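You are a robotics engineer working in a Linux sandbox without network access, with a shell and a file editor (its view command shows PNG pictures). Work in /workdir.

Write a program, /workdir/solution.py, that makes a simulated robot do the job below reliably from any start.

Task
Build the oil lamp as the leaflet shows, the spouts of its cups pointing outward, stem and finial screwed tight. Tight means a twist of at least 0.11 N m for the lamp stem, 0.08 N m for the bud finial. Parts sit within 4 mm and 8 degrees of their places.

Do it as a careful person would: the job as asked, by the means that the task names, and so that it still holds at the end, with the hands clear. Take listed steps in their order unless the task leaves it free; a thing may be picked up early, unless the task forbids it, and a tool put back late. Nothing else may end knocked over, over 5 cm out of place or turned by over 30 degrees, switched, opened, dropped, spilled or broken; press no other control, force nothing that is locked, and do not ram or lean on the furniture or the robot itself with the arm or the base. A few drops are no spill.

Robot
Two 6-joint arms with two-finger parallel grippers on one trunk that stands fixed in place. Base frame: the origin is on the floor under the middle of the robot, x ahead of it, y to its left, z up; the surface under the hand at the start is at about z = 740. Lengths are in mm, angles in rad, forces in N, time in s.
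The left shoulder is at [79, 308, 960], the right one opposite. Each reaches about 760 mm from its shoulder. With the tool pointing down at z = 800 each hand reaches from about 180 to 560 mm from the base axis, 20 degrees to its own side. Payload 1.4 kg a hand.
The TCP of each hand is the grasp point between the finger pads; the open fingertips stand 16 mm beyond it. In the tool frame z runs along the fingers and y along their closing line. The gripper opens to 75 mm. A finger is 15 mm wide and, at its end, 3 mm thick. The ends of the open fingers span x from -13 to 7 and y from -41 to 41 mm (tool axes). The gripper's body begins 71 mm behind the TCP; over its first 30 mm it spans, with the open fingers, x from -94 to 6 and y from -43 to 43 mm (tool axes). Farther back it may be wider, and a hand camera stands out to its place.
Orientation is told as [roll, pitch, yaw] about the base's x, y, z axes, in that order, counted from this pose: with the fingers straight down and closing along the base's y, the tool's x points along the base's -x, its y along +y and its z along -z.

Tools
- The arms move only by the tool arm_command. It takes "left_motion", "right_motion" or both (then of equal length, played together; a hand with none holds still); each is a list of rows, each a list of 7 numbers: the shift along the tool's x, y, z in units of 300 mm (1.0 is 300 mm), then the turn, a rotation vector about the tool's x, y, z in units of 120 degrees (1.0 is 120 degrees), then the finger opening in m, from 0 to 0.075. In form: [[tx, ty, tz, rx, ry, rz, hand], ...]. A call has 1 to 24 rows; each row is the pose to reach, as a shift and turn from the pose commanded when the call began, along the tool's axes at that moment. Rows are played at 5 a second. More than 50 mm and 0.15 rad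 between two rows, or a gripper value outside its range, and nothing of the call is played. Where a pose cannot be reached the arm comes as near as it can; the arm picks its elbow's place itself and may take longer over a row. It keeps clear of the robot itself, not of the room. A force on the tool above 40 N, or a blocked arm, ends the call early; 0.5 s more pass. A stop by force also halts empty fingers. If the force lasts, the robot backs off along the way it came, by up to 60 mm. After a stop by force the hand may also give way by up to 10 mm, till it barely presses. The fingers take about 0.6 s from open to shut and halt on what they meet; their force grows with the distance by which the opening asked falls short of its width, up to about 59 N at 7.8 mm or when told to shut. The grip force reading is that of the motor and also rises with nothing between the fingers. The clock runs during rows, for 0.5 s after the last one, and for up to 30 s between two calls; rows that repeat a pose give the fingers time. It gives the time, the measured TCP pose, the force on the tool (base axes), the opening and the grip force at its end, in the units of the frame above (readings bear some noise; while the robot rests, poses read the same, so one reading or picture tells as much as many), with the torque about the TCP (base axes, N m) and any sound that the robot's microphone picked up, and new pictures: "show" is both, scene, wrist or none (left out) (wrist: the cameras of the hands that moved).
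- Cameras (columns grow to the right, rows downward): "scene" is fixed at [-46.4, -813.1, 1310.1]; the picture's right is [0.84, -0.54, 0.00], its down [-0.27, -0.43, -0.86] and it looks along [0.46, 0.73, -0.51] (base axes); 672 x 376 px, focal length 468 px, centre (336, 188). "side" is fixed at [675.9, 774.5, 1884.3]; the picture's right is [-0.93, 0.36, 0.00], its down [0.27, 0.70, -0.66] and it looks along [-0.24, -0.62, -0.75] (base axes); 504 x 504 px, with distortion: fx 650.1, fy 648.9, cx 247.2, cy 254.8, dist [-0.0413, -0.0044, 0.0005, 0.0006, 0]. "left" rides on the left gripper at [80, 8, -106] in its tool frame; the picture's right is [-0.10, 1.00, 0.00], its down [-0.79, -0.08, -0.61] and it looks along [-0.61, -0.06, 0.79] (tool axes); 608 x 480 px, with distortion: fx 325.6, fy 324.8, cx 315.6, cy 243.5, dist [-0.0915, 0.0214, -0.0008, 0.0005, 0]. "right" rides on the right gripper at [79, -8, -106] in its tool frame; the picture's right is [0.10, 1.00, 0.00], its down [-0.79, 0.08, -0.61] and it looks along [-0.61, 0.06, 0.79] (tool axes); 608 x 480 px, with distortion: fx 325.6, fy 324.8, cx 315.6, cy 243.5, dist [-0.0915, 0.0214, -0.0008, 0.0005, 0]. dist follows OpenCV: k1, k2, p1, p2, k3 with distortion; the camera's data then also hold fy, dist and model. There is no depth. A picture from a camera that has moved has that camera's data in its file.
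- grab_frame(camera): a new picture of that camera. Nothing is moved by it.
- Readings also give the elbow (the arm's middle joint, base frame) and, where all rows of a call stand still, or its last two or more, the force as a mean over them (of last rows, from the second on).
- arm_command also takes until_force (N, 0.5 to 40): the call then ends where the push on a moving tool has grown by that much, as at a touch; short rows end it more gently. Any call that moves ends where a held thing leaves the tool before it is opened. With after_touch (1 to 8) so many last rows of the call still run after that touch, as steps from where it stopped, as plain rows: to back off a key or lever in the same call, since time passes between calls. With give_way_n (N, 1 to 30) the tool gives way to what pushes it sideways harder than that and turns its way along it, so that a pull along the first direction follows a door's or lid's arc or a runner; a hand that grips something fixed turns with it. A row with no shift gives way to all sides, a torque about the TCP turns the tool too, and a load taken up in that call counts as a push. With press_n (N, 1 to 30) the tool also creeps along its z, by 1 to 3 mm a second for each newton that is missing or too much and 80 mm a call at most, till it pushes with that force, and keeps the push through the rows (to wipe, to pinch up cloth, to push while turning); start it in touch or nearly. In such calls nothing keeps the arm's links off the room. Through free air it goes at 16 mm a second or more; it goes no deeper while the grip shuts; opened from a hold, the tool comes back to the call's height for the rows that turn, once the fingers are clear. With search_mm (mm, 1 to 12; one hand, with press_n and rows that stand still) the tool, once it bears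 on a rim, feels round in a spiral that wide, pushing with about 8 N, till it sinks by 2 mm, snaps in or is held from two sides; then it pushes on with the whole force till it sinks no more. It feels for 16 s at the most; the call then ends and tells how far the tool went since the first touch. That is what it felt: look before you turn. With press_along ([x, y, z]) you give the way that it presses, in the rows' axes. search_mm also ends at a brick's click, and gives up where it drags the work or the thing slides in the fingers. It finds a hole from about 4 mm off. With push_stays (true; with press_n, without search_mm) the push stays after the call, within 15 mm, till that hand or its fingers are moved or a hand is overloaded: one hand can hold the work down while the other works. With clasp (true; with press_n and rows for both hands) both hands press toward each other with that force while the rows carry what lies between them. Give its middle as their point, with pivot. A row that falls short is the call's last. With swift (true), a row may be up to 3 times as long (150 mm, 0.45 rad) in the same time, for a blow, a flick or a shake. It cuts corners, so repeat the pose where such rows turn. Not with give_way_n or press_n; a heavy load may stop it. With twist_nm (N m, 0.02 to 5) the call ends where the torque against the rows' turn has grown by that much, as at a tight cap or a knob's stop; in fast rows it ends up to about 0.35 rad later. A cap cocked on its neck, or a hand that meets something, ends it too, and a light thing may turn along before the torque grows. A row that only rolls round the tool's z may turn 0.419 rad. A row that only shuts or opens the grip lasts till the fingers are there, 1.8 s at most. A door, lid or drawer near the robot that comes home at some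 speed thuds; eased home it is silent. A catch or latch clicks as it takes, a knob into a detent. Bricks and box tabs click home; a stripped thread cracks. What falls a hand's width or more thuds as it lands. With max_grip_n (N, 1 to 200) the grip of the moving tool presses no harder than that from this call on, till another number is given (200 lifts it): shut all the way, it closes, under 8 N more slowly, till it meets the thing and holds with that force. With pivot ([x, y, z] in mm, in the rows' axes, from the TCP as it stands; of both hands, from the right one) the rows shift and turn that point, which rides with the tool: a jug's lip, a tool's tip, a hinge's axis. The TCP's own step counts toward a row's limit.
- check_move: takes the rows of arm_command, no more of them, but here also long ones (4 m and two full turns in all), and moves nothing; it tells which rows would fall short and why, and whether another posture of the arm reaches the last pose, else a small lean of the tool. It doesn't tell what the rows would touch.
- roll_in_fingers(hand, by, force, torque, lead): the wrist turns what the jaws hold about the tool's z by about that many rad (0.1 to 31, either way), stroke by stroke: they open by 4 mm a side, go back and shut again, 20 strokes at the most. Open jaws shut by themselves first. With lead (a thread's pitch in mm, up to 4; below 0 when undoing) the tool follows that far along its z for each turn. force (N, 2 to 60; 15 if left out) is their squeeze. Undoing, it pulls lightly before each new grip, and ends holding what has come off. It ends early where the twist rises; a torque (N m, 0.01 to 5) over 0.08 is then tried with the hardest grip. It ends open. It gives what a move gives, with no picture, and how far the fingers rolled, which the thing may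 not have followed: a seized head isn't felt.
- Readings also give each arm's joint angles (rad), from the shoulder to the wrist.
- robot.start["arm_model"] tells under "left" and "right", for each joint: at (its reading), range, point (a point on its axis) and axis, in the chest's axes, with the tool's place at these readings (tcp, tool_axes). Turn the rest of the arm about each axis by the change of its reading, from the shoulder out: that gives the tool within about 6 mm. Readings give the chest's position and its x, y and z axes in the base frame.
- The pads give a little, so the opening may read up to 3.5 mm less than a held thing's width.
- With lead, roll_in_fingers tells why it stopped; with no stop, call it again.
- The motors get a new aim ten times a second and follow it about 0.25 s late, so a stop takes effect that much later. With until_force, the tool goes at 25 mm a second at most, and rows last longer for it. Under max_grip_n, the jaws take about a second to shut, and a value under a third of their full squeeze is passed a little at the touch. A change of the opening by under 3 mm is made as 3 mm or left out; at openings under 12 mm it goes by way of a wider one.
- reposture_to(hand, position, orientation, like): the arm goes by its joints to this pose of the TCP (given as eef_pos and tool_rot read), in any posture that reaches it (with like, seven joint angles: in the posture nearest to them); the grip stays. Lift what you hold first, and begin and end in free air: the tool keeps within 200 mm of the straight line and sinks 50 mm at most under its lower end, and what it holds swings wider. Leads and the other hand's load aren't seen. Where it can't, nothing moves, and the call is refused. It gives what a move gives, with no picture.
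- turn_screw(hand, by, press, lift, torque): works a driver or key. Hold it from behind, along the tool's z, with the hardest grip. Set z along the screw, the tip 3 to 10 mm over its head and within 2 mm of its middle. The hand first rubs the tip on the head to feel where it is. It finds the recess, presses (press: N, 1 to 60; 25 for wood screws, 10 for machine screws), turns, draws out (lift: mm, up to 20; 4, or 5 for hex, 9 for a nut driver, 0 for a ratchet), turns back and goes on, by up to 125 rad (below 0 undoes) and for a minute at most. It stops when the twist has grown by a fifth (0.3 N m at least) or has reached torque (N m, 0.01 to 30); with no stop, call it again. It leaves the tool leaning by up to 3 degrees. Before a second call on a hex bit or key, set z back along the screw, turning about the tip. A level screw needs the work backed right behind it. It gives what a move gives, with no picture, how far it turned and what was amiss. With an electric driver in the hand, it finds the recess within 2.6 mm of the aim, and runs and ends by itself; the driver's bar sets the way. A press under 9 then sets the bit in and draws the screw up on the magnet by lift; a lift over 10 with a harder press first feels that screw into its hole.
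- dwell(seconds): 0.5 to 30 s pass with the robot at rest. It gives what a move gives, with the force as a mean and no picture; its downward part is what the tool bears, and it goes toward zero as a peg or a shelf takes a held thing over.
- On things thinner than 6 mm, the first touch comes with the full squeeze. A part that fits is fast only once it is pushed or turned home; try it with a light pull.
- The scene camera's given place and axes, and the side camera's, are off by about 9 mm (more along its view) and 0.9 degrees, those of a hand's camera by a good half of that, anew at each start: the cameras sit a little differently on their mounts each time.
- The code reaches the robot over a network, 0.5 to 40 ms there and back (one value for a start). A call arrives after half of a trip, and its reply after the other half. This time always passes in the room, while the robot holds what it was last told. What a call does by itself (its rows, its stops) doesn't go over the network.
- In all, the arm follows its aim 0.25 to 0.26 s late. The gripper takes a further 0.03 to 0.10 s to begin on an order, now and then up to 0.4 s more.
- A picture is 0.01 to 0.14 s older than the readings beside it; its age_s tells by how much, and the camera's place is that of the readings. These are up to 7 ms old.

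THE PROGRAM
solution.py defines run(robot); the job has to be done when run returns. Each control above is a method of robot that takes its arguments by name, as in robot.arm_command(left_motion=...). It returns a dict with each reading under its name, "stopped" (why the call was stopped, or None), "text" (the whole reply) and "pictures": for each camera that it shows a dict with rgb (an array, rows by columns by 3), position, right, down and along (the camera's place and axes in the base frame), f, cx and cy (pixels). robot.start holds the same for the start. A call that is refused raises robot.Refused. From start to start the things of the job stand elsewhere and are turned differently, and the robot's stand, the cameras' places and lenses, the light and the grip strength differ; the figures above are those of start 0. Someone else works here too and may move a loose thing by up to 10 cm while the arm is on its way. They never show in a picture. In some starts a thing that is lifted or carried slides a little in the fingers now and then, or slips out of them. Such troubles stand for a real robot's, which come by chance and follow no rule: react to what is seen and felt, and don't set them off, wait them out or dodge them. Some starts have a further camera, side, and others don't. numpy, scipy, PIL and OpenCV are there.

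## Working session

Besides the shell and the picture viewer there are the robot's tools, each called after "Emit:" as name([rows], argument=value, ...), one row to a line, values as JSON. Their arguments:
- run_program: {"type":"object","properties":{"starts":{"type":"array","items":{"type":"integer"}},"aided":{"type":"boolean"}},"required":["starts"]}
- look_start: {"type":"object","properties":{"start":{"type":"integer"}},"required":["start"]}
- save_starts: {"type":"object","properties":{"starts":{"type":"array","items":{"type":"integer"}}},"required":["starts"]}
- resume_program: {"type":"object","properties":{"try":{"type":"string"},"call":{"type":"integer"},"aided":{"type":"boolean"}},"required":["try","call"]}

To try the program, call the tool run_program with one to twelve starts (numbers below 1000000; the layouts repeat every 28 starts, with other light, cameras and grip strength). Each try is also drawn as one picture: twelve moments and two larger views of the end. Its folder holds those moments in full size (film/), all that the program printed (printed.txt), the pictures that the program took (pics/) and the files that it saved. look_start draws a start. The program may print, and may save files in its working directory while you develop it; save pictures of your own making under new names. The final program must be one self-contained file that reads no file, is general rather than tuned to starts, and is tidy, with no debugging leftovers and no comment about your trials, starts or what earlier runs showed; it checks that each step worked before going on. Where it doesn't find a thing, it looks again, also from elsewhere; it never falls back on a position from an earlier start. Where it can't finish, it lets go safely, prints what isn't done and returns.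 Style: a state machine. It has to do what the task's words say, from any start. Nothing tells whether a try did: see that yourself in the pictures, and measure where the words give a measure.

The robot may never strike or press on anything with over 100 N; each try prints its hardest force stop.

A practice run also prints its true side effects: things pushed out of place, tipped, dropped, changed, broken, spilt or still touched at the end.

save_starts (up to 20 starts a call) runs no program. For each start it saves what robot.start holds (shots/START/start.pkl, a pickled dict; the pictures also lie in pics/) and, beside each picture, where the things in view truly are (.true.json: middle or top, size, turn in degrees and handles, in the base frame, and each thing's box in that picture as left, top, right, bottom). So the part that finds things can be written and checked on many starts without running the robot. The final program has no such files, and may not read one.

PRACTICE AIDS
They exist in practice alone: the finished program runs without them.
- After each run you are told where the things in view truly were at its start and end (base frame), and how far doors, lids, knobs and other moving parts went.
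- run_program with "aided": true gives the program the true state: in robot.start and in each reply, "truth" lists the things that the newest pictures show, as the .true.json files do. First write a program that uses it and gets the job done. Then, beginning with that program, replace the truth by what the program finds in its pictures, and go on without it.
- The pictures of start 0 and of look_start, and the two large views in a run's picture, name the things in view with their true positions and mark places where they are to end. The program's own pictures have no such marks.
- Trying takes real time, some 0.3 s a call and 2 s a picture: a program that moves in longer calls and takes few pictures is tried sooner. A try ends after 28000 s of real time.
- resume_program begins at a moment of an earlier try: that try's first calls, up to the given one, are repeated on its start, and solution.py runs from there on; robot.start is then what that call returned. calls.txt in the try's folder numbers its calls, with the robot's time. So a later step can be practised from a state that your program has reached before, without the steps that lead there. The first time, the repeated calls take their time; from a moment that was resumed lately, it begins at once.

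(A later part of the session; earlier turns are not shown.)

View /workdir/tmp/a.png

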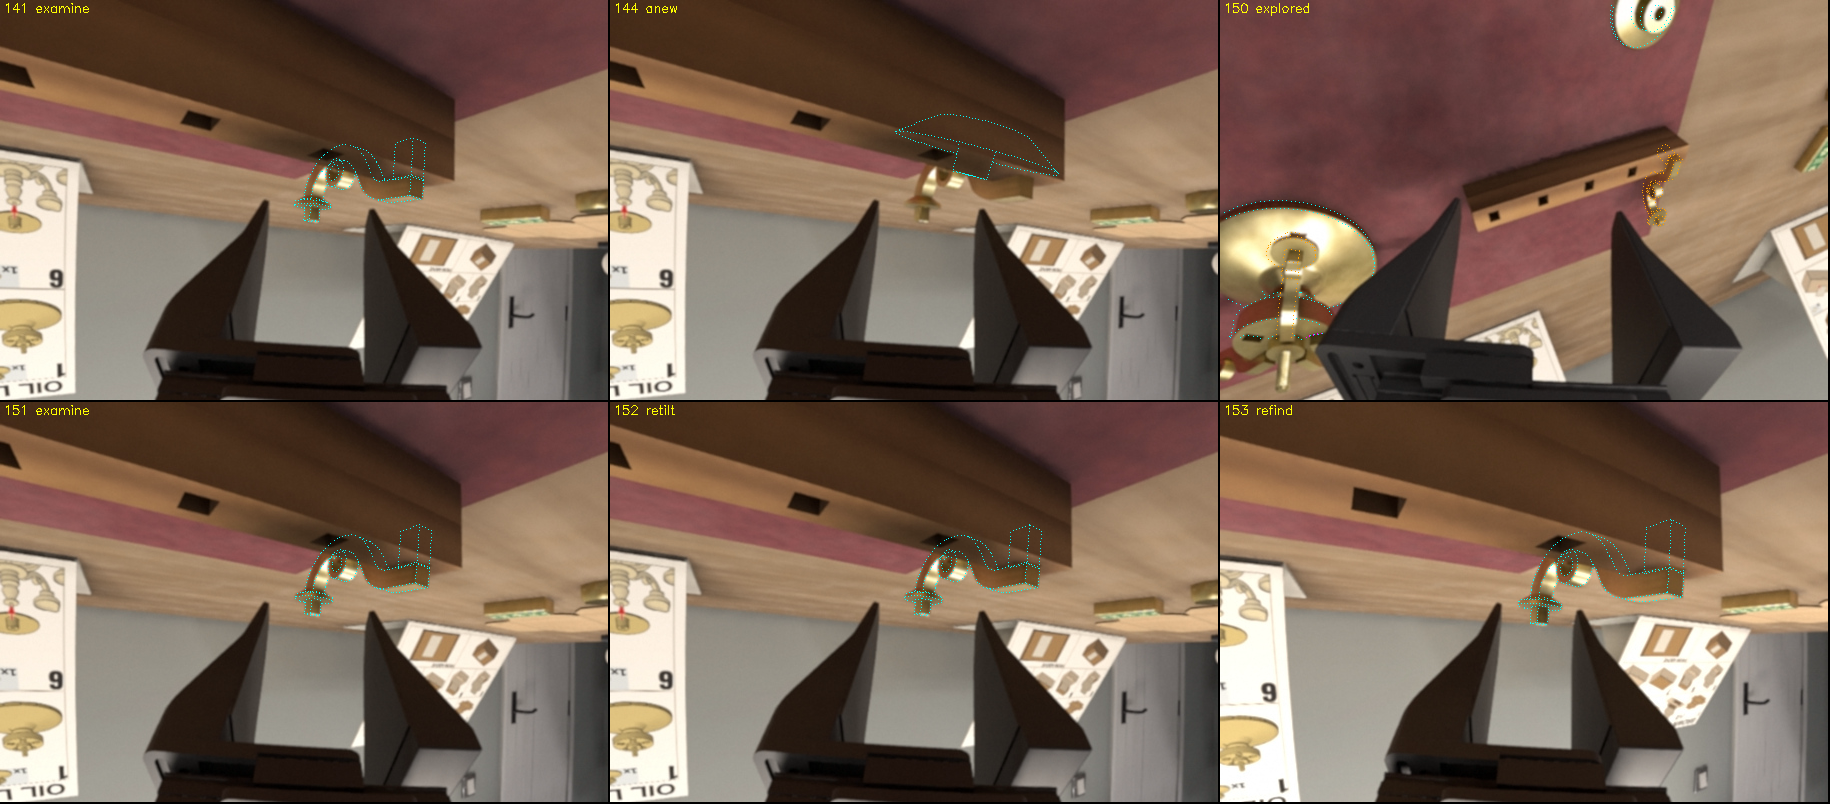

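```bash
cd /workdir; wc -l src/*; cat src/55_looking*
```

```text
   103 src/10_geometry.py
    14 src/15_dev.py
   113 src/20_mesh.py
    61 src/25_parts.py
   121 src/27_kinds.py
   239 src/30_vision.py
   317 src/40_hand.py
   190 src/50_bench.py
   407 src/55_looking.py
   242 src/60_handling.py
   300 src/70_fitting.py
   298 src/80_states.py
  2405 total


# ---------------------------------------------------------------------------------------------
# Finding things
# ---------------------------------------------------------------------------------------------

SEEN, PLAIN = 0.4, 0.55
CLOSE = 310.0
DIRECTIONS = spin(ROLLS[::2])


def upright_freedom(pose, middle, shifts, turns):
    """Likely small steps of a body along and round the base's axes."""
    return freedom(shifts, turns, shift(middle) @ frame(pose[:3, :3].T))


def turn_merits(view, shape, poses, others):
    """How well each of several turns of a nearly round shape agrees with the picture."""
    contours = [Contour(view, shape, pose, others) for pose in poses]
    return np.array([(agreement(*contour.edges(4), 0, 1.3) - 0.3).sum() if len(contour) else 0 for contour in contours])


def find_board(views, lamp):
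    """Pose of the board, from the felt that the views show; the lamp's place refines it where the two agree."""
    foot = standing(lamp)[:3, 3]
    felt = np.concatenate([view.ground_of(blob, BOARD) for view in views for blob in blobs(view.materials.felt, 3000)])
    felt = thinned(felt[norm(felt - foot) < 520], 4)
    angles = heading(foot) + np.arange(-45, 45, 0.25) * DEG
    angle = angles[np.diff(np.percentile(toward(angles) @ felt[::5].T, [0.5, 99.5], axis=1), axis=0).argmin()]
    askew = wrap(lamp[2] - angle, SLOTS[1])
    axes = spin(angle + askew * (abs(askew) < 3 * DEG))
    low, high = np.percentile(apply(inv(axes), felt)[:, :2], [0.3, 99.7], axis=0)
    free = np.maximum(BOARD_HALF - (high - low) / 2, 0) + 10
    middle = np.clip(apply(inv(axes), foot)[:2] - [10, 0], (low + high) / 2 - free, (low + high) / 2 + free)
    return axes @ shift(*middle, BOARD)


def find_leaflet(views, board):
    """The leaflet as (shape, pose): a sheet that leans back from the line where its paper meets the table."""
    paper = []
    for view in views:
        for blob in blobs(view.materials.white, 500):
            points = apply(inv(board), view.ground_of(blob, TABLE))
            points = thinned(points[(abs(points[:, :2] - [290, 0]) < [170, 450]).all(1)], 8)
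            paper += [points] * (len(points) > 60)
    if not paper:
        return None
    paper, turns, fronts = np.concatenate(paper), spin(np.arange(-30, 31) * DEG), np.arange(130, 400, 2)
    depths = turns[:, :3, 0] @ paper.T
    counts = np.array([np.searchsorted(np.sort(row), fronts + [[-24], [0], [24]]) for row in depths])
    best, at = np.unravel_index(np.diff(counts, 2, axis=1).argmax(), (len(turns), len(fronts)))
    along = (paper @ turns[best, :3, 1])[abs(depths[best] - fronts[at] - 12) <= 12]
    low, high = np.percentile(along, [1, 99])
    half = max(high - low, 2 * LEAFLET_WIDTH - (high - low) - 30) / 2 + 8
    edge = np.linspace([0, -half, 0], [0, half, 0], 12)
    sheet = loft([np.r_[edge[::-1], edge + 2 * X] + z * Z for z in np.linspace(0, 360, 10)])
    return (Shape([sheet], brass=False),
            board @ turns[best] @ shift(fronts[at] - 4, (low + high) / 2, TABLE - BOARD) @ turn(LEAFLET_LEAN * Y))


class Looking:
    """Both hands at the bench. One works at a time, while the other waits at its side."""

    def __init__(self, robot):
        self.hands = [Hand(robot, "left"), Hand(robot, "right")]
        self.hands[0].partner, self.hands[1].partner = self.hands[::-1]
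        self.bench = Bench()
        self.away = set()
        self.views, self.sightings, self.fingers, self.places = [], [], [], []

    def travel(self, hand, tool, hold=1):
        for other in self.hands:
            if other is not hand:
                self.park(other)
        self.away.discard(hand)
        for _ in range(2):
            hand.sync()
            hand.follow(*route(hand, tool, self.bench.obstacles()), hold=hold)
            hand.synced &= norm((hand.tool - tool)[:3, 3]) < 11
            if hand.synced:
                break
            note("again", None, [], step_of(inv(tool) @ hand.tool))  #DEV
        self.check_grip(hand)

    def park(self, hand):
        if hand not in self.away:
            side = np.sign(hand.shoulder[1])
            hand.sync()
            pose = shift(hand.shoulder + [130, 215 * side, 1000]) @ spin(side * 55 * DEG) @ DOWN
            hand.follow(*route(hand, pose, self.bench.obstacles()), hold=0)
            self.away.add(hand)

    def check_grip(self, hand):
        if hand.part and hand.reading("opening") < 0.5 * hand.width:
            raise Interrupted(f"the {hand.part.kind.name} has slipped out of the fingers")

    def look_from(self, hand, tool):
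        """A view from this tool pose, or from as near to it as the arm gets."""
        hand.asked = 0 if hand.part else OPEN
        with contextlib.suppress(OutOfReach):
            self.travel(hand, tool)
        view = hand.look()
        view.blockers += [(hand.part.kind.shape, view.tool @ hand.held)] if hand.part else []
        return view

    def outlooks(self, hand, targets, ranges, yaws, pitches, lowest=875):
        """Tool poses in free air from which the camera sees one of the targets."""
        targets = np.reshape(targets, (-1, 1, 1, 1, 3))
        azimuth = heading(targets - hand.shoulder)
        turns = turn(-toward(azimuth + np.pi / 2) * np.reshape(pitches, (-1, 1)) * DEG) @ spin(
            azimuth + np.reshape(yaws, (-1, 1)) * DEG) @ DOWN
        camera = turns @ hand.mount()
        ray = unit(camera[..., :3, 2] - 0.3 * camera[..., :3, 1])
        tools = (shift(targets - camera[..., :3, 3] - ray * np.reshape(ranges, (-1, 1, 1, 1))) @ turns).reshape(-1, 4, 4)
        tools = tools[(tools[:, 2, 3] > lowest) & (hand.strain(tools) < 1.5)]
        return tools[self.bench.obstacles().clearance(tools, (hand_balls(hand) if hand.part else gripper_balls(OPEN))[::2], 40) > 35]

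    # The lamp, which also serves to calibrate the arms

    def spot_lamp(self, view):
        """Best match of the lamp anywhere in a view."""
        body, materials = self.bench.lamp_body(), view.materials
        points = np.concatenate([apply(pose, shape.skin) for shape, pose in body])
        uneven = any(len(self.bench.fitted_of(kind)) % 5 for kind in (ARMS, CUPS))
        turns = np.arange(0, 360 if uneven else 72, 9 if self.bench.fitted else 24) * DEG
        best = Fit(None, 0, None, 0)
        for blob in blobs(grown(grown(materials.metal, -4), 4), 1500)[:4]:
            if materials.felt[grown(blob, 7) & ~grown(blob, 4)].mean() > 0.35:
                middle = view.ground_of(blob, BOARD + 30).mean(0)
                poses = standing(np.c_[np.tile(middle[:2], (len(turns), 1)), turns])
                evidence = np.where(blob, 1, -0.7 * ~(materials.metal | materials.hidden)).astype(np.float32)
                for _ in range(2):
                    poses, merits = overlay(view, points, 4, poses, evidence, blob)
                for pose in poses[np.argsort(-merits)[:3]]:
                    nearer = np.r_[0.05 * apply(inv(pose), view.pose[:3, 3]), 0, 0, 0]
                    modes = np.c_[freedom(4, [0.06, 0.06, 0.15], shift(0, 0, 40)), nearer]
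                    found = fit(view, body, pose, modes, searches=3)
                    if found.count > 120 and found.score > best.score:
                        best = found
        return best

    def see_lamp(self, view, doubt=2.0, turns=(0,)):
        """Corrects the lamp's pose, where it is about doubt mm off and has turned by about one of these degrees."""
        lamp, hand = self.bench.lamp, view.hand
        others = [(hand.part.kind.shape, view.tool @ hand.held)] if hand.part else []
        modes = freedom([doubt, doubt, 1], [0.004, 0.004, 0.012 * doubt], shift(0, 0, 70))
        fits = [fit(view, self.bench.lamp_body(), standing(place_of(lamp.pose) + angle * DEG * Z), modes, others,
                    1 + (doubt > 2)) for angle in turns]
        found = fits[np.argmax([each.score - abs(angle) / 3000 for each, angle in zip(fits, turns)])]
        self.lamp_score = found.score  #DEV
        if doubt > 3 or found.score < SEEN: note("lamp", view, [(shape, found.pose @ M) for shape, M in self.bench.lamp_body()], found.score, found.count, step_of(inv(lamp.pose) @ found.pose))  #DEV
        if found.score < SEEN and doubt < 4:
            return self.see_lamp(view, 5, turns)
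        unmoved = norm(apply(found.pose, 70 * Z) - apply(lamp.pose, 70 * Z)) < 2.5
        if found.score < SEEN - 0.1 - 0.07 * unmoved:
            raise Interrupted("the lamp is not where it was")
        lamp.pose = found.pose

    def see_fingers(self, view):
        """Measures the camera's seat by the fingers, which stand still in its pictures."""
        hand = view.hand
        if not hand.part and sum(who is hand for who, _, _ in self.fingers) < 3:
            (shape, tool), view.blockers = view.blockers[0], []
            found = fit(view, shape, tool, freedom([5, 5, 7], 0.6 * DEG, hand.mount()), searches=2)
            note("fingers", None, [], hand.name, found.score, step_of(inv(hand.given_mount) @ inv(found.pose) @ view.pose))  #DEV
            if found.score > 0.55:
                self.fingers.append((hand, inv(view.pose) @ found.pose, whitening(found.information, freedom(0.3, 0.2 * DEG))))
                self.places = calibrate(self.hands, self.sightings, self.fingers, self.places)
            hand.locate(view)

    def overlook(self, hand, target, ranges=(330, 380, 430)):
        """A view of a place from well above it, if the hand has one."""
        tools = self.outlooks(hand, target, ranges, (-60, -30, 0, 30, 60), (0, 12, 24, 36), 930)
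        return self.look_from(hand, tools[np.argmin(hand.strain(tools) + lean_of(tools @ DOWN))]) if len(tools) else None

    def find_lamp(self, hand=None):
        """Looks from ever wider round the front of the robot till the lamp shows; gives the hand that saw it."""
        spots = [(450, -60), (450, 60), (400, -330), (400, 330), (600, -200), (600, 200), (250, -560), (250, 560)]
        for x, y in ([self.bench.lamp.pose[:2, 3]] if self.bench.lamp else []) + spots:
            view = self.overlook(hand or self.hands[int(y < 0)], (x, y, BOARD))
            if not view:
                continue
            self.see_fingers(view)
            self.views.append(view)
            found = self.spot_lamp(view)
            note("lamp?", view, [(shape, found.pose @ M) for shape, M in self.bench.lamp_body() if found.pose is not None], found.score, found.count)  #DEV
            if found.score > 0.45:
                self.bench.lamp = Part(BASES, standing(place_of(found.pose)))
                return view.hand
        raise Interrupted("the lamp's base is nowhere to be seen")

    def sight_base(self, hand, view, sure):
        """Adds a view of the base to the calibration."""
        lamp = self.bench.lamp
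        found = fit(view, BASE, lamp.pose, freedom(3.5, 0.015, shift(0, 0, 50)), searches=2)
        if not sure or found.score < 0.45:
            found = max(found, self.spot_lamp(view), key=lambda each: each.score)
        note("base", view, [(BASE, found.pose)], hand.name, found.score, found.count, step_of(inv(lamp.pose) @ found.pose))  #DEV
        if found.score > 0.45 and found.count > 120:
            twist = heading((inv(lamp.pose) @ found.pose)[:3, 0])
            unturn = spin(wrap(twist, SLOTS[1]) - twist)
            pose, axes = found.pose @ unturn, np.kron(np.eye(2), unturn[:3, :3])
            aside, above = norm((pose - lamp.pose)[:2, 3]), abs(pose[2, 3] - BOARD)
            if aside > (15 + 2 * above if sure else 30 + 0.12 * norm((pose - view.pose)[:3, 3])):
                self.places.append(place_of(pose))
            white = whitening(axes.T @ found.information @ axes, freedom(0.5, 0.15 * DEG, inv(pose) @ view.tool))
            self.sightings.append((hand, len(self.places) - 1, view.joints, inv(view.pose) @ pose, white))
            self.places = calibrate(self.hands, self.sightings, self.fingers, self.places)
            lamp.pose = standing(self.places[-1])

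    def calibrate_hand(self, hand, count):
        """Looks at the base in postures that differ as much as they can."""
        tried = [sighting[2] for sighting in self.sightings if sighting[0] is hand]
        for _ in range(count + 4):
            seen = sum(sighting[0] is hand for sighting in self.sightings)
            if seen >= count:
                break
            tools = self.outlooks(hand, apply(self.bench.lamp.pose, 45 * Z), (200, 240, 290, 350, 430, 520),
                                  np.arange(-100, 101, 20), (-12, 0, 12, 24, 36), 905)
            if not len(tools):
                break
            joints = hand.joints_for(tools)[0]
            novelty = norm((joints[:, None] - (tried or [hand.joints + 9])) * [1.5, 1, 1, 1, 1, 0.5]).min(1)
            distance = norm((tools @ hand.mount())[:, :3, 3] - self.bench.lamp.middle)
            merit = np.minimum(novelty, 1.2) - distance / 330 - 0.1 * norm(joints - hand.joints) - 0.2 * hand.strain(tools)
            view = self.look_from(hand, tools[merit.argmax()])
            tried.append(view.joints)
            self.see_fingers(view)
            self.sight_base(hand, view, seen >= 3)
            self.views.append(view)
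        hand.calibrated = seen >= 4
        note("errors", None, [], hand.name, hand.errors[:6].tolist() and (hand.errors[:6] / DEG).round(2).tolist(), hand.errors[6:12], (hand.errors[12:16] / DEG), hand.errors[16:], self.places[-1] / [1, 1, DEG])  #DEV

    # The board and the loose parts

    def map_furniture(self):
        views = [view for view in self.views if view.hand.calibrated]
        for view in views:
            view.hand.locate(view)
        self.bench.board = find_board(views, self.places[0])
        self.bench.leaflet = find_leaflet(views, self.bench.board)
        note("board", None, [], step_of(self.bench.board), self.bench.leaflet and step_of(self.bench.leaflet[1]))  #DEV

    def missing(self, kind):
        known = self.bench.fitted + self.bench.loose + [hand.part for hand in self.hands if hand.part]
        return kind.count - sum(part.kind is kind for part in known)

    def judge(self, view, kind, guess, others, doubt=3.0, tilt=0.03):
        """Fits a part; its merit tells how well its edges and its metal show, and that it stays above the table."""
        modes = upright_freedom(guess, kind.shape.centre, [doubt, doubt, 3], [tilt, tilt, max(tilt, 0.12)])
        found = fit(view, kind.shape, guess, modes, others, 2)
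        if kind is CUPS and found.score > SEEN - 0.1:
            turns = found.pose @ spin(ROLLS)
            found = fit(view, CUP, turns[turn_merits(view, CUP, turns, others).argmax()], modes / 3, others, 0)
        points = apply(found.pose, kind.shape.skin)
        shown = view.sample(~view.materials.hidden, points).mean()
        metal = view.sample(view.materials.metal, points).mean() / max(shown, 0.7)
        above = np.interp(points[:, 2].min(), [TABLE - 22, TABLE - 10], [0, 1])
        return Part(kind, found.pose, found.score * min(metal / 0.7, 1) * above * (found.count > 25))

    def retilt(self, view, part, others):
        """Where a part matches badly, tries whether it leans some other way at the same place."""
        kind = part.kind
        if part.merit > PLAIN:
            return part
        leans = LEANS[lean_of(LEANS) < (70 if kind is CUPS else 30) * DEG] if len(kind.falls) else part.pose[None]
        fits = [fit(view, kind.shape, guess, upright_freedom(guess, kind.shape.centre, 4, 0.15), others, 2)
                for guess in shift(part.middle - apply(leans, kind.shape.centre)) @ leans]
        fits.sort(key=lambda each: -each.score)
        other = max((self.judge(view, kind, each.pose, others, 2) for each in fits[:4]), key=lambda each: each.merit)
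        note("retilt", view, [(kind.shape, other.pose)], kind.name, part.merit, other.merit, other.middle, lean_of(other.pose) / DEG, heading(other.pose[:3, 2]) / DEG)  #DEV
        return other if other.merit > part.merit + 0.05 else part

    def recognise(self, view, blob, unknown, others, any_way):
        """The part that explains a blob best; any_way also tries turns in which it could not rest on its own."""
        materials, guesses = view.materials, []
        blob = binary_fill_holes(blob) & (blob | ~materials.felt)
        evidence = np.where(blob, 1, np.where(materials.felt, -1, -0.5) * ~unknown).astype(np.float32)
        spot = np.median(view.ground_of(blob, BOARD + 12, 1), 0)
        spot[2] = self.bench.floor(spot)
        for kind in LEAFLET_ORDER:
            if self.bench.free_seats(kind):
                turns = (spin(ROLLS[::1 + (kind is CUPS)])[:, None] @ np.r_[kind.rests, kind.falls]).reshape(-1, 4, 4)
                if any_way and self.missing(kind) > 0:
                    turns = np.r_[turns, frame(Rotation.random(1200 if kind is ARMS else 250, 1).as_matrix())]
                elif not any_way:
                    turns = turns[lean_of(turns) < 130 * DEG]
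                if kind.round:
                    turns = turns[np.unique(np.round(8 * turns[:, :3, 2]), axis=0, return_index=True)[1]]
                poses, merits = overlay(view, kind.shape.fine_skin, 2, kind.resting(turns, spot), evidence, blob)
                merits *= np.where(lean_of(poses) > 130 * DEG, 0.9, 1)
                guesses += [(merits[k], kind, poses[k]) for k in np.argsort(-merits)[:12 if any_way else 3]]
        guesses.sort(key=lambda guess: -guess[0])
        best, most = None, -np.inf
        for cover, kind, pose in guesses[:20 if any_way else 7]:
            if cover > 0.6 * guesses[0][0] and norm(apply(pose, kind.shape.centre) - spot) < 90:
                level = (self.bench.floor(apply(pose, kind.shape.skin)) == spot[2]).all()
                for tilt in (0.03,) if level and not any_way else (0.03, 0.2):
                    part = self.judge(view, kind, pose, others, tilt=tilt)
                    mask = view.silhouette([(kind.shape, part.pose)])
                    merit = part.merit + 0.5 * (evidence * mask).sum() / blob.sum() - 0.1 * tilt
                    points = apply(part.pose, kind.shape.skin)
                    afloat = abs((points[:, 2] - self.bench.floor(points)).min())
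                    merit -= 0.12 * (lean_of(part.pose) > 130 * DEG) + 0.012 * max(afloat - 3, 0)
                    if merit > most:
                        best, most = part, merit
        return best and self.retilt(view, best, others)

    def enlist(self, part):
        self.bench.loose.append(part)
        self.forget_extra(part.kind)

    def loose_of(self, kind):
        return [part for part in self.bench.loose if part.kind is kind]

    def forget_extra(self, kind):
        """Of too many known parts of a kind, drops the least sure loose one."""
        if self.missing(kind) < 0 and self.loose_of(kind):
            self.bench.loose.remove(min(self.loose_of(kind), key=lambda part: part.merit))

    def scan(self, view, any_way=False):
        """Brings the loose parts up to date with a view; gives the masks of what it hides and of unexplained metal."""
        bench, materials, eye = self.bench, view.materials, view.pose[:3, 3]
        hidden = materials.hidden | grown(view.silhouette(bench.lamp_shapes() + bench.furniture()), 4)
        for part in list(bench.loose):
            points = apply(part.pose, part.kind.shape.skin)
            shown = view.sample(~hidden, points).mean()
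            if shown > 0.5 and view.sample(grown(materials.metal, 3) & ~hidden, points).mean() < 0.35 * shown:
                note("gone", view, [(part.kind.shape, part.pose)], part.kind.name, part.middle)  #DEV
                bench.loose.remove(part)
        for seat in bench.board @ RACK_SEATS if self.missing(ARMS) > 0 else []:
            middle = apply(seat, ARM.centre)
            if norm(middle - eye) < CLOSE + 40 and all(norm(part.middle - middle) > 18 for part in bench.loose):
                part = self.judge(view, ARMS, seat, bench.shapes(), 4)
                for offset in ((-5, -7, 0), (-5, 7, 0), (5, 0, 0)) if part.merit < SEEN and bench.site is not None else ():
                    other = self.judge(view, ARMS, seat @ shift(offset) @ LEANING_ON_RACK, bench.shapes(), 5, 0.12)
                    part = max(part, other, key=lambda each: each.merit)
                note("rack", view, [(ARM, part.pose)], part.merit, step_of(inv(seat) @ part.pose))  #DEV
                if part.merit > SEEN:
                    self.enlist(part)
        rest = grown(grown(materials.metal & ~hidden, -1), 1)
        for blob in blobs(rest, 60):
            for _ in range(3):
                known = grown(view.silhouette([(part.kind.shape, part.pose) for part in bench.loose]), 4)
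                rest &= ~known
                piece = (blobs(blob & rest, 60) or [None])[0]
                if piece is None:
                    break
                spot = view.ground_of(piece, BOARD + 12, 1).mean(0)
                area = piece.sum() * (apply(inv(view.pose), spot)[2] / view.focal[0]) ** 2
                beside = any(norm(part.middle - spot) < part.kind.shape.radius + 4 for part in bench.loose)
                if area < (260 if beside else 110) or not self.in_region(spot):
                    rest &= ~piece
                    continue
                cut = np.pad(materials.hidden[2:-2, 2:-2], 2, constant_values=True)[grown(piece, 3) & ~piece].mean()
                if norm(spot - eye) > CLOSE or cut > 0.15:
                    break
                part = self.recognise(view, piece, hidden | known, bench.shapes(), any_way)
                if part: note("part", view, [(part.kind.shape, part.pose)], part.kind.name, part.merit, part.middle, lean_of(part.pose) / DEG, heading(part.pose[:3, 0]) / DEG, area)  #DEV
                if not part or part.merit < SEEN:
                    break
                self.enlist(part)
        return hidden, rest

    def in_region(self, points):
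        local = apply(inv(self.bench.board), points)
        return (abs(local[..., :2] - [50, 0]) < [240, 480]).all(-1)

    def explore(self, near=None, looks=24):
        """Looks over the bench, first round a given place, till all parts are known."""
        cells = apply(self.bench.board, np.mgrid[-175:286:15, -470:471:15, 12:13].reshape(3, -1).T)
        doubts = np.ones(len(cells)) if near is None else 0.05 + 20 * np.exp(-(norm((cells - near)[:, :2]) / 90) ** 2)
        tries, metal = np.zeros(len(cells)), np.zeros(len(cells), bool)
        targets = apply(self.bench.board, np.mgrid[-130:231:90, -420:421:105, 12:13].reshape(3, -1).T)
        choices = [(hand, tool) for hand in self.hands if hand.calibrated
                   for tool in self.outlooks(hand, targets, (215, 260, 330), (-70, -25, 25, 70), (-8, 8, 24))]
        sides = np.array([self.hands.index(hand) for hand, _ in choices])
        cameras = np.array([tool @ hand.mount() for hand, tool in choices])
        seen = apply(inv(cameras).astype(np.float32), cells.astype(np.float32))
        across, down, distances = abs(seen[..., 0] / seen[..., 2]), seen[..., 1] / seen[..., 2], norm(seen)
        shows = (seen[..., 2] > 0) & (down > -0.66) & (across < 0.8) & ((down < -0.25) | (down < 0.2) & (across < 0.2))
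        lamp = cKDTree(np.concatenate([apply(pose, shape.skin) for shape, pose in self.bench.lamp_shapes()])[::3])
        behind = np.flatnonzero(norm((cells - self.bench.lamp.middle)[:, :2]) < 190)
        for share in (0.15, 0.25, 0.35):
            between = cells[behind] + share * (cameras[:, None, :3, 3] - cells[behind])
            shows[:, behind] &= lamp.query(between, distance_upper_bound=16)[0] > 16
        for _ in range(looks):
            if not any(self.missing(kind) > 0 for kind in LEAFLET_ORDER):
                break
            sharp = np.clip((CLOSE - 15 - distances) / 50, 0, 1.5)
            gains = (shows * np.where(metal, sharp, 0.4 * (distances < 450) + 0.4 * sharp)) @ doubts
            gains *= np.where([hand in self.away for hand in self.hands], 0.4, 1)[sides]
            best = gains.argmax()
            if gains[best] < 0.3:
                break
            view = self.look_from(*choices[best])
            if near is None:
                self.views.append(view)
                self.map_furniture()
            hidden, rest = self.scan(view, (tries[shows[best] & metal] >= 2).any())
            shown = view.sample(~hidden, cells) & (distances[best] < 450)
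            found = view.sample(grown(rest, 5), cells)
            tries += shows[best]
            metal = found | metal & ~shown
            doubts = np.where(found, 40 * 0.4 ** tries, np.where(shown, 0, np.where(shows[best], 0.3, 1) * doubts))
            shows[best] = False
            note("explored", view, self.bench.shapes(), choices[best][0].name, gains[best], doubts.sum(), metal.sum(), [self.missing(kind) for kind in LEAFLET_ORDER])  #DEV
```

```bash
cd /workdir; cat src/50_bench*
```

```text
# ---------------------------------------------------------------------------------------------
# What stands where, and how a hand keeps clear of it
# ---------------------------------------------------------------------------------------------

BOARD_HALF = np.array([160.0, 370.0])
LEAFLET_WIDTH, LEAFLET_LEAN = 430.0, 24 * DEG
RACK = Shape([block(-13, 13, 101, 0, 36)], brass=False), shift(0, 250, 0)
BOARD_EDGE = np.concatenate([np.linspace(a, b, 150) for a, b in zip(*(
    np.roll(rectangle(-BOARD_HALF[0] - 2, BOARD_HALF[0] + 2, BOARD_HALF[1] + 2, 0), k, 0) for k in (0, 1)))])
RACK_SEATS = [shift(-1, 166 + 42 * k, 36) @ turn(2 * DEG * Y) for k in range(5)]
LEANING_ON_RACK = turn(30 * DEG * Y) @ shift(-ARMS.tip)


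class Part:
    """A part with its pose: in the base frame while it is loose, in the lamp's once it has a seat."""

    def __init__(self, kind, pose, merit=0.0):
        self.kind, self.pose, self.merit = kind, pose, merit
        self.seat, self.tight = None, False

    @property
    def middle(self):
        return apply(self.pose, self.kind.shape.centre)


class Bench:
    """The board with its rack, the leaflet, the lamp and the loose parts."""

    def __init__(self):
        self.board = self.lamp = self.leaflet = self.site = None
        self.fitted, self.loose = [], []

    def turned(self, angle):
        """The bench as it would be with the lamp turned."""
        other = copy.copy(self)
        other.lamp = Part(BASES, self.lamp.pose @ spin(angle))
        return other

    def on_board(self, points, margin=0):
        return (abs(apply(inv(self.board), points)[..., :2]) < BOARD_HALF - margin).all(-1)

    def floor(self, points):
        return BOARD if self.board is None else np.where(self.on_board(points, -2), BOARD, TABLE)

    def grounding(self, part):
        """The shift that lays a loose part on its floor: by this much the arm's calibration errs at that place."""
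        points = apply(part.pose, part.kind.shape.points)
        sunk = (self.floor(points) - points[:, 2]).max()
        return shift(0, 0, sunk if -4 < sunk < 10 else 0)

    def may_roll_off(self, part):
        lying = part.kind.thread > 0 and lean_of(part.pose) > 60 * DEG
        return lying and self.on_board(part.middle, -8) and not self.on_board(part.middle, 15)

    def pose_of(self, part):
        return self.lamp.pose @ part.pose if part in self.fitted else part.pose

    def fitted_of(self, kind):
        return {part.seat: part for part in self.fitted if part.kind is kind}

    def free_seats(self, kind):
        return [seat for seat in range(kind.count) if seat not in self.fitted_of(kind)]

    def bearer(self, kind, seat):
        """The arm that bears a cup's seat."""
        return self.fitted_of(ARMS).get(seat) if kind is CUPS else None

    def seat_pose(self, kind, seat):
        arm = self.bearer(kind, seat)
        return self.lamp.pose @ (arm.pose @ ON_PEG if arm else kind.seats[seat])

    def lamp_body(self, *without):
        return [(BASE, np.eye(4))] + [(part.kind.shape, part.pose) for part in self.fitted if part not in without]

    def lamp_shapes(self, *without):
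        shown = self.lamp and self.lamp not in without
        return [(shape, self.lamp.pose @ pose) for shape, pose in self.lamp_body(*without)] if shown else []

    def furniture(self):
        rack = [] if self.board is None else [(RACK[0], self.board @ RACK[1])]
        return rack + [self.leaflet] * bool(self.leaflet)

    def shapes(self, *without):
        return self.furniture() + self.lamp_shapes(*without) + [
            (part.kind.shape, part.pose) for part in self.loose if part not in without]

    def reserved(self):
        """Shapes that fill the lamp's way to its site, and the room that it will take there."""
        way = np.linspace(self.site, self.lamp.pose[:3, 3], int(norm(self.site - self.lamp.pose[:3, 3]) / 35) + 1, endpoint=False)
        return [(CROWN, shift(self.site))] + [(BASE, shift(spot)) for spot in way]

    def obstacles(self, *without, later=False):
        shapes = self.shapes(*without) + (self.reserved() if later else [])
        edge = np.zeros((1, 3)) if self.board is None else apply(self.board, BOARD_EDGE)
        return Obstacles(np.concatenate([edge, *(apply(pose, shape.skin) for shape, pose in shapes)]), self.floor)


class Obstacles:
    def __init__(self, points, floor):
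        self.tree, self.floor = cKDTree(points), floor

    def clearance(self, poses, balls, enough=25):
        """Least gap between balls that ride with each pose and anything else."""
        centres = apply(poses.reshape(-1, 4, 4), balls[:, :3])
        gaps = centres[..., 2] - self.floor(centres)
        for group in (balls[:, 3] < 12, balls[:, 3] >= 12):
            if group.any():
                near = self.tree.query(centres[:, group], distance_upper_bound=balls[group, 3].max() + enough)[0]
                gaps[:, group] = np.minimum(gaps[:, group], near)
        return np.minimum((gaps - balls[:, 3]).min(1), enough).reshape(poses.shape[:-2])


def hand_balls(hand):
    """Balls that fill a hand and the part that it holds."""
    balls = gripper_balls(hand.reading("opening") if hand.part else max(hand.asked, hand.reading("opening")))
    if hand.part:
        load = hand.part.kind.balls
        balls = np.r_[balls, np.c_[apply(hand.held, load[:, :3]), load[:, 3]]]
    return balls


def effort(hand, tools, openings, obstacles, lift=30):
    """Cost of working at these tool poses, which are reached from behind and left upward."""
    shape = tools.shape[:-2]
    tools, openings = tools.reshape(-1, 4, 4), np.broadcast_to(np.minimum(openings, OPEN), shape).ravel()
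    slant = abs(tools[:, 2, 1])
    costs = np.where(hand.calibrated & (slant < 0.45) & (tools[:, 2, 2] < -0.5), (slant / 0.2) ** 2, np.inf)
    for poses, weight in ((tools, 1), (tools @ shift(0, 0, -40), 0.3), (shift(0, 0, lift) @ tools, 0.3)):
        left = np.isfinite(costs)
        if left.any():
            costs[left] += weight * hand.strain(poses[left])
    for opening in np.unique(openings):
        balls = gripper_balls(opening)
        tips, fingers, body = balls[:, 2] >= -10, (balls[:, 2] < -10) & (balls[:, 2] > -70), balls[:, 2] <= -70
        for poses, group, least, wanted in ((tools, tips, -3, 3), (tools, fingers, -2, 10), (tools, body, 3, 22),
                                            (tools @ shift(0, 0, -36), slice(None), -1, 10),
                                            (shift(0, 0, 34) @ tools, slice(None), -1, 10)):
            left = np.isfinite(costs) & (openings == opening)
            if left.any():
                gaps = obstacles.clearance(poses[left], balls[group], wanted)
                costs[left] += np.where(gaps > least, 2 * (1 - gaps / wanted) ** 2, np.inf)
    return costs.reshape(shape)


def blindness(eyes, target, obstacles):
    """Cost of camera places whose view of a low point is blocked."""
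    points = target + np.linspace(0.1, 0.9, 25)[:, None] * (eyes[..., None, :] - target)
    gaps = obstacles.tree.query(points, distance_upper_bound=14)[0]
    gaps = np.where(points[..., 2] > target[2] + 30, gaps, 14).min(-1).clip(max=14)
    return np.where(gaps > 4, 4 * (1 - gaps / 14) ** 2, np.inf)


def waypoints(hand, pose, scattered):
    """Tool poses near a pose: raised and drawn in, and so many scattered at random."""
    inward = unit((hand.shoulder - pose[:3, 3]) * [1, 1, 0])
    plain = [up * Z + back * inward for up in (0, 25, 55, 100, 150, 210) for back in (0, 50, 110, 180, -60)][1:]
    steps = (RNG.normal(size=(scattered, 6)) + [0, 0, 0.7, 0, 0, 0]) * np.geomspace(15, 130, scattered)[:, None]
    return np.r_[shift(np.array(plain)) @ pose, shift(steps[:, :3]) @ pose @ turn(0.003 * steps[:, 3:])]


def route(hand, goal, obstacles):
    """Joint angles that lead to a tool pose round the obstacles, and the pace that suits their clearance."""
    balls = hand_balls(hand)
    ends = np.array([hand.tool, goal])
    at_ends = obstacles.clearance(ends, balls)

    def clear(tools):
        away = norm(apply(tools, balls[::12, :3])[:, None] - apply(ends, balls[::12, :3])).max(-1)
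        wanted = np.minimum(margin, (at_ends - 2 + margin / 88 * away).min(1))
        return (np.isfinite(hand.strain(tools)) | (away.min(1) < 25)) & (obstacles.clearance(tools, balls) >= wanted)

    for margin, scattered, pace in ((22, 0, 40), (12, 40, 22), (5, 80, 10)):
        vias = np.concatenate([waypoints(hand, end, scattered) for end in ends])
        nodes = hand.joints_for(np.r_[ends, vias[np.isfinite(hand.strain(vias)) & clear(vias)]])[0]
        lengths = norm((nodes[:, None] - nodes) * [400, 400, 300, 150, 100, 30]) + 30
        free = functools.cache(lambda a, b: clear(hand.tool_at(np.linspace(nodes[a], nodes[b], int(lengths[a, b] / 12) + 1))).all())
        for _ in range(500):
            onward, path = dijkstra(lengths, indices=1, return_predecessors=True)[1], [0]
            while onward[path[-1]] >= 0:
                path.append(onward[path[-1]])
            blocked = next((leg for leg in zip(path, path[1:]) if not free(*leg)), None)
            if not blocked:
                break
            lengths[blocked] = lengths[blocked[::-1]] = np.inf
        if path[-1] == 1 and not blocked:
            if margin < 22: note("route", None, [], margin, len(path), _)  #DEV
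            return nodes[np.repeat(path, 2)[2:-1]], pace
    __import__("pickle").dump((hand.name, hand.errors, ends, balls, obstacles.tree.data), open("noway.pkl", "wb"))  #DEV
    raise OutOfReach("no free way for the arm")
```

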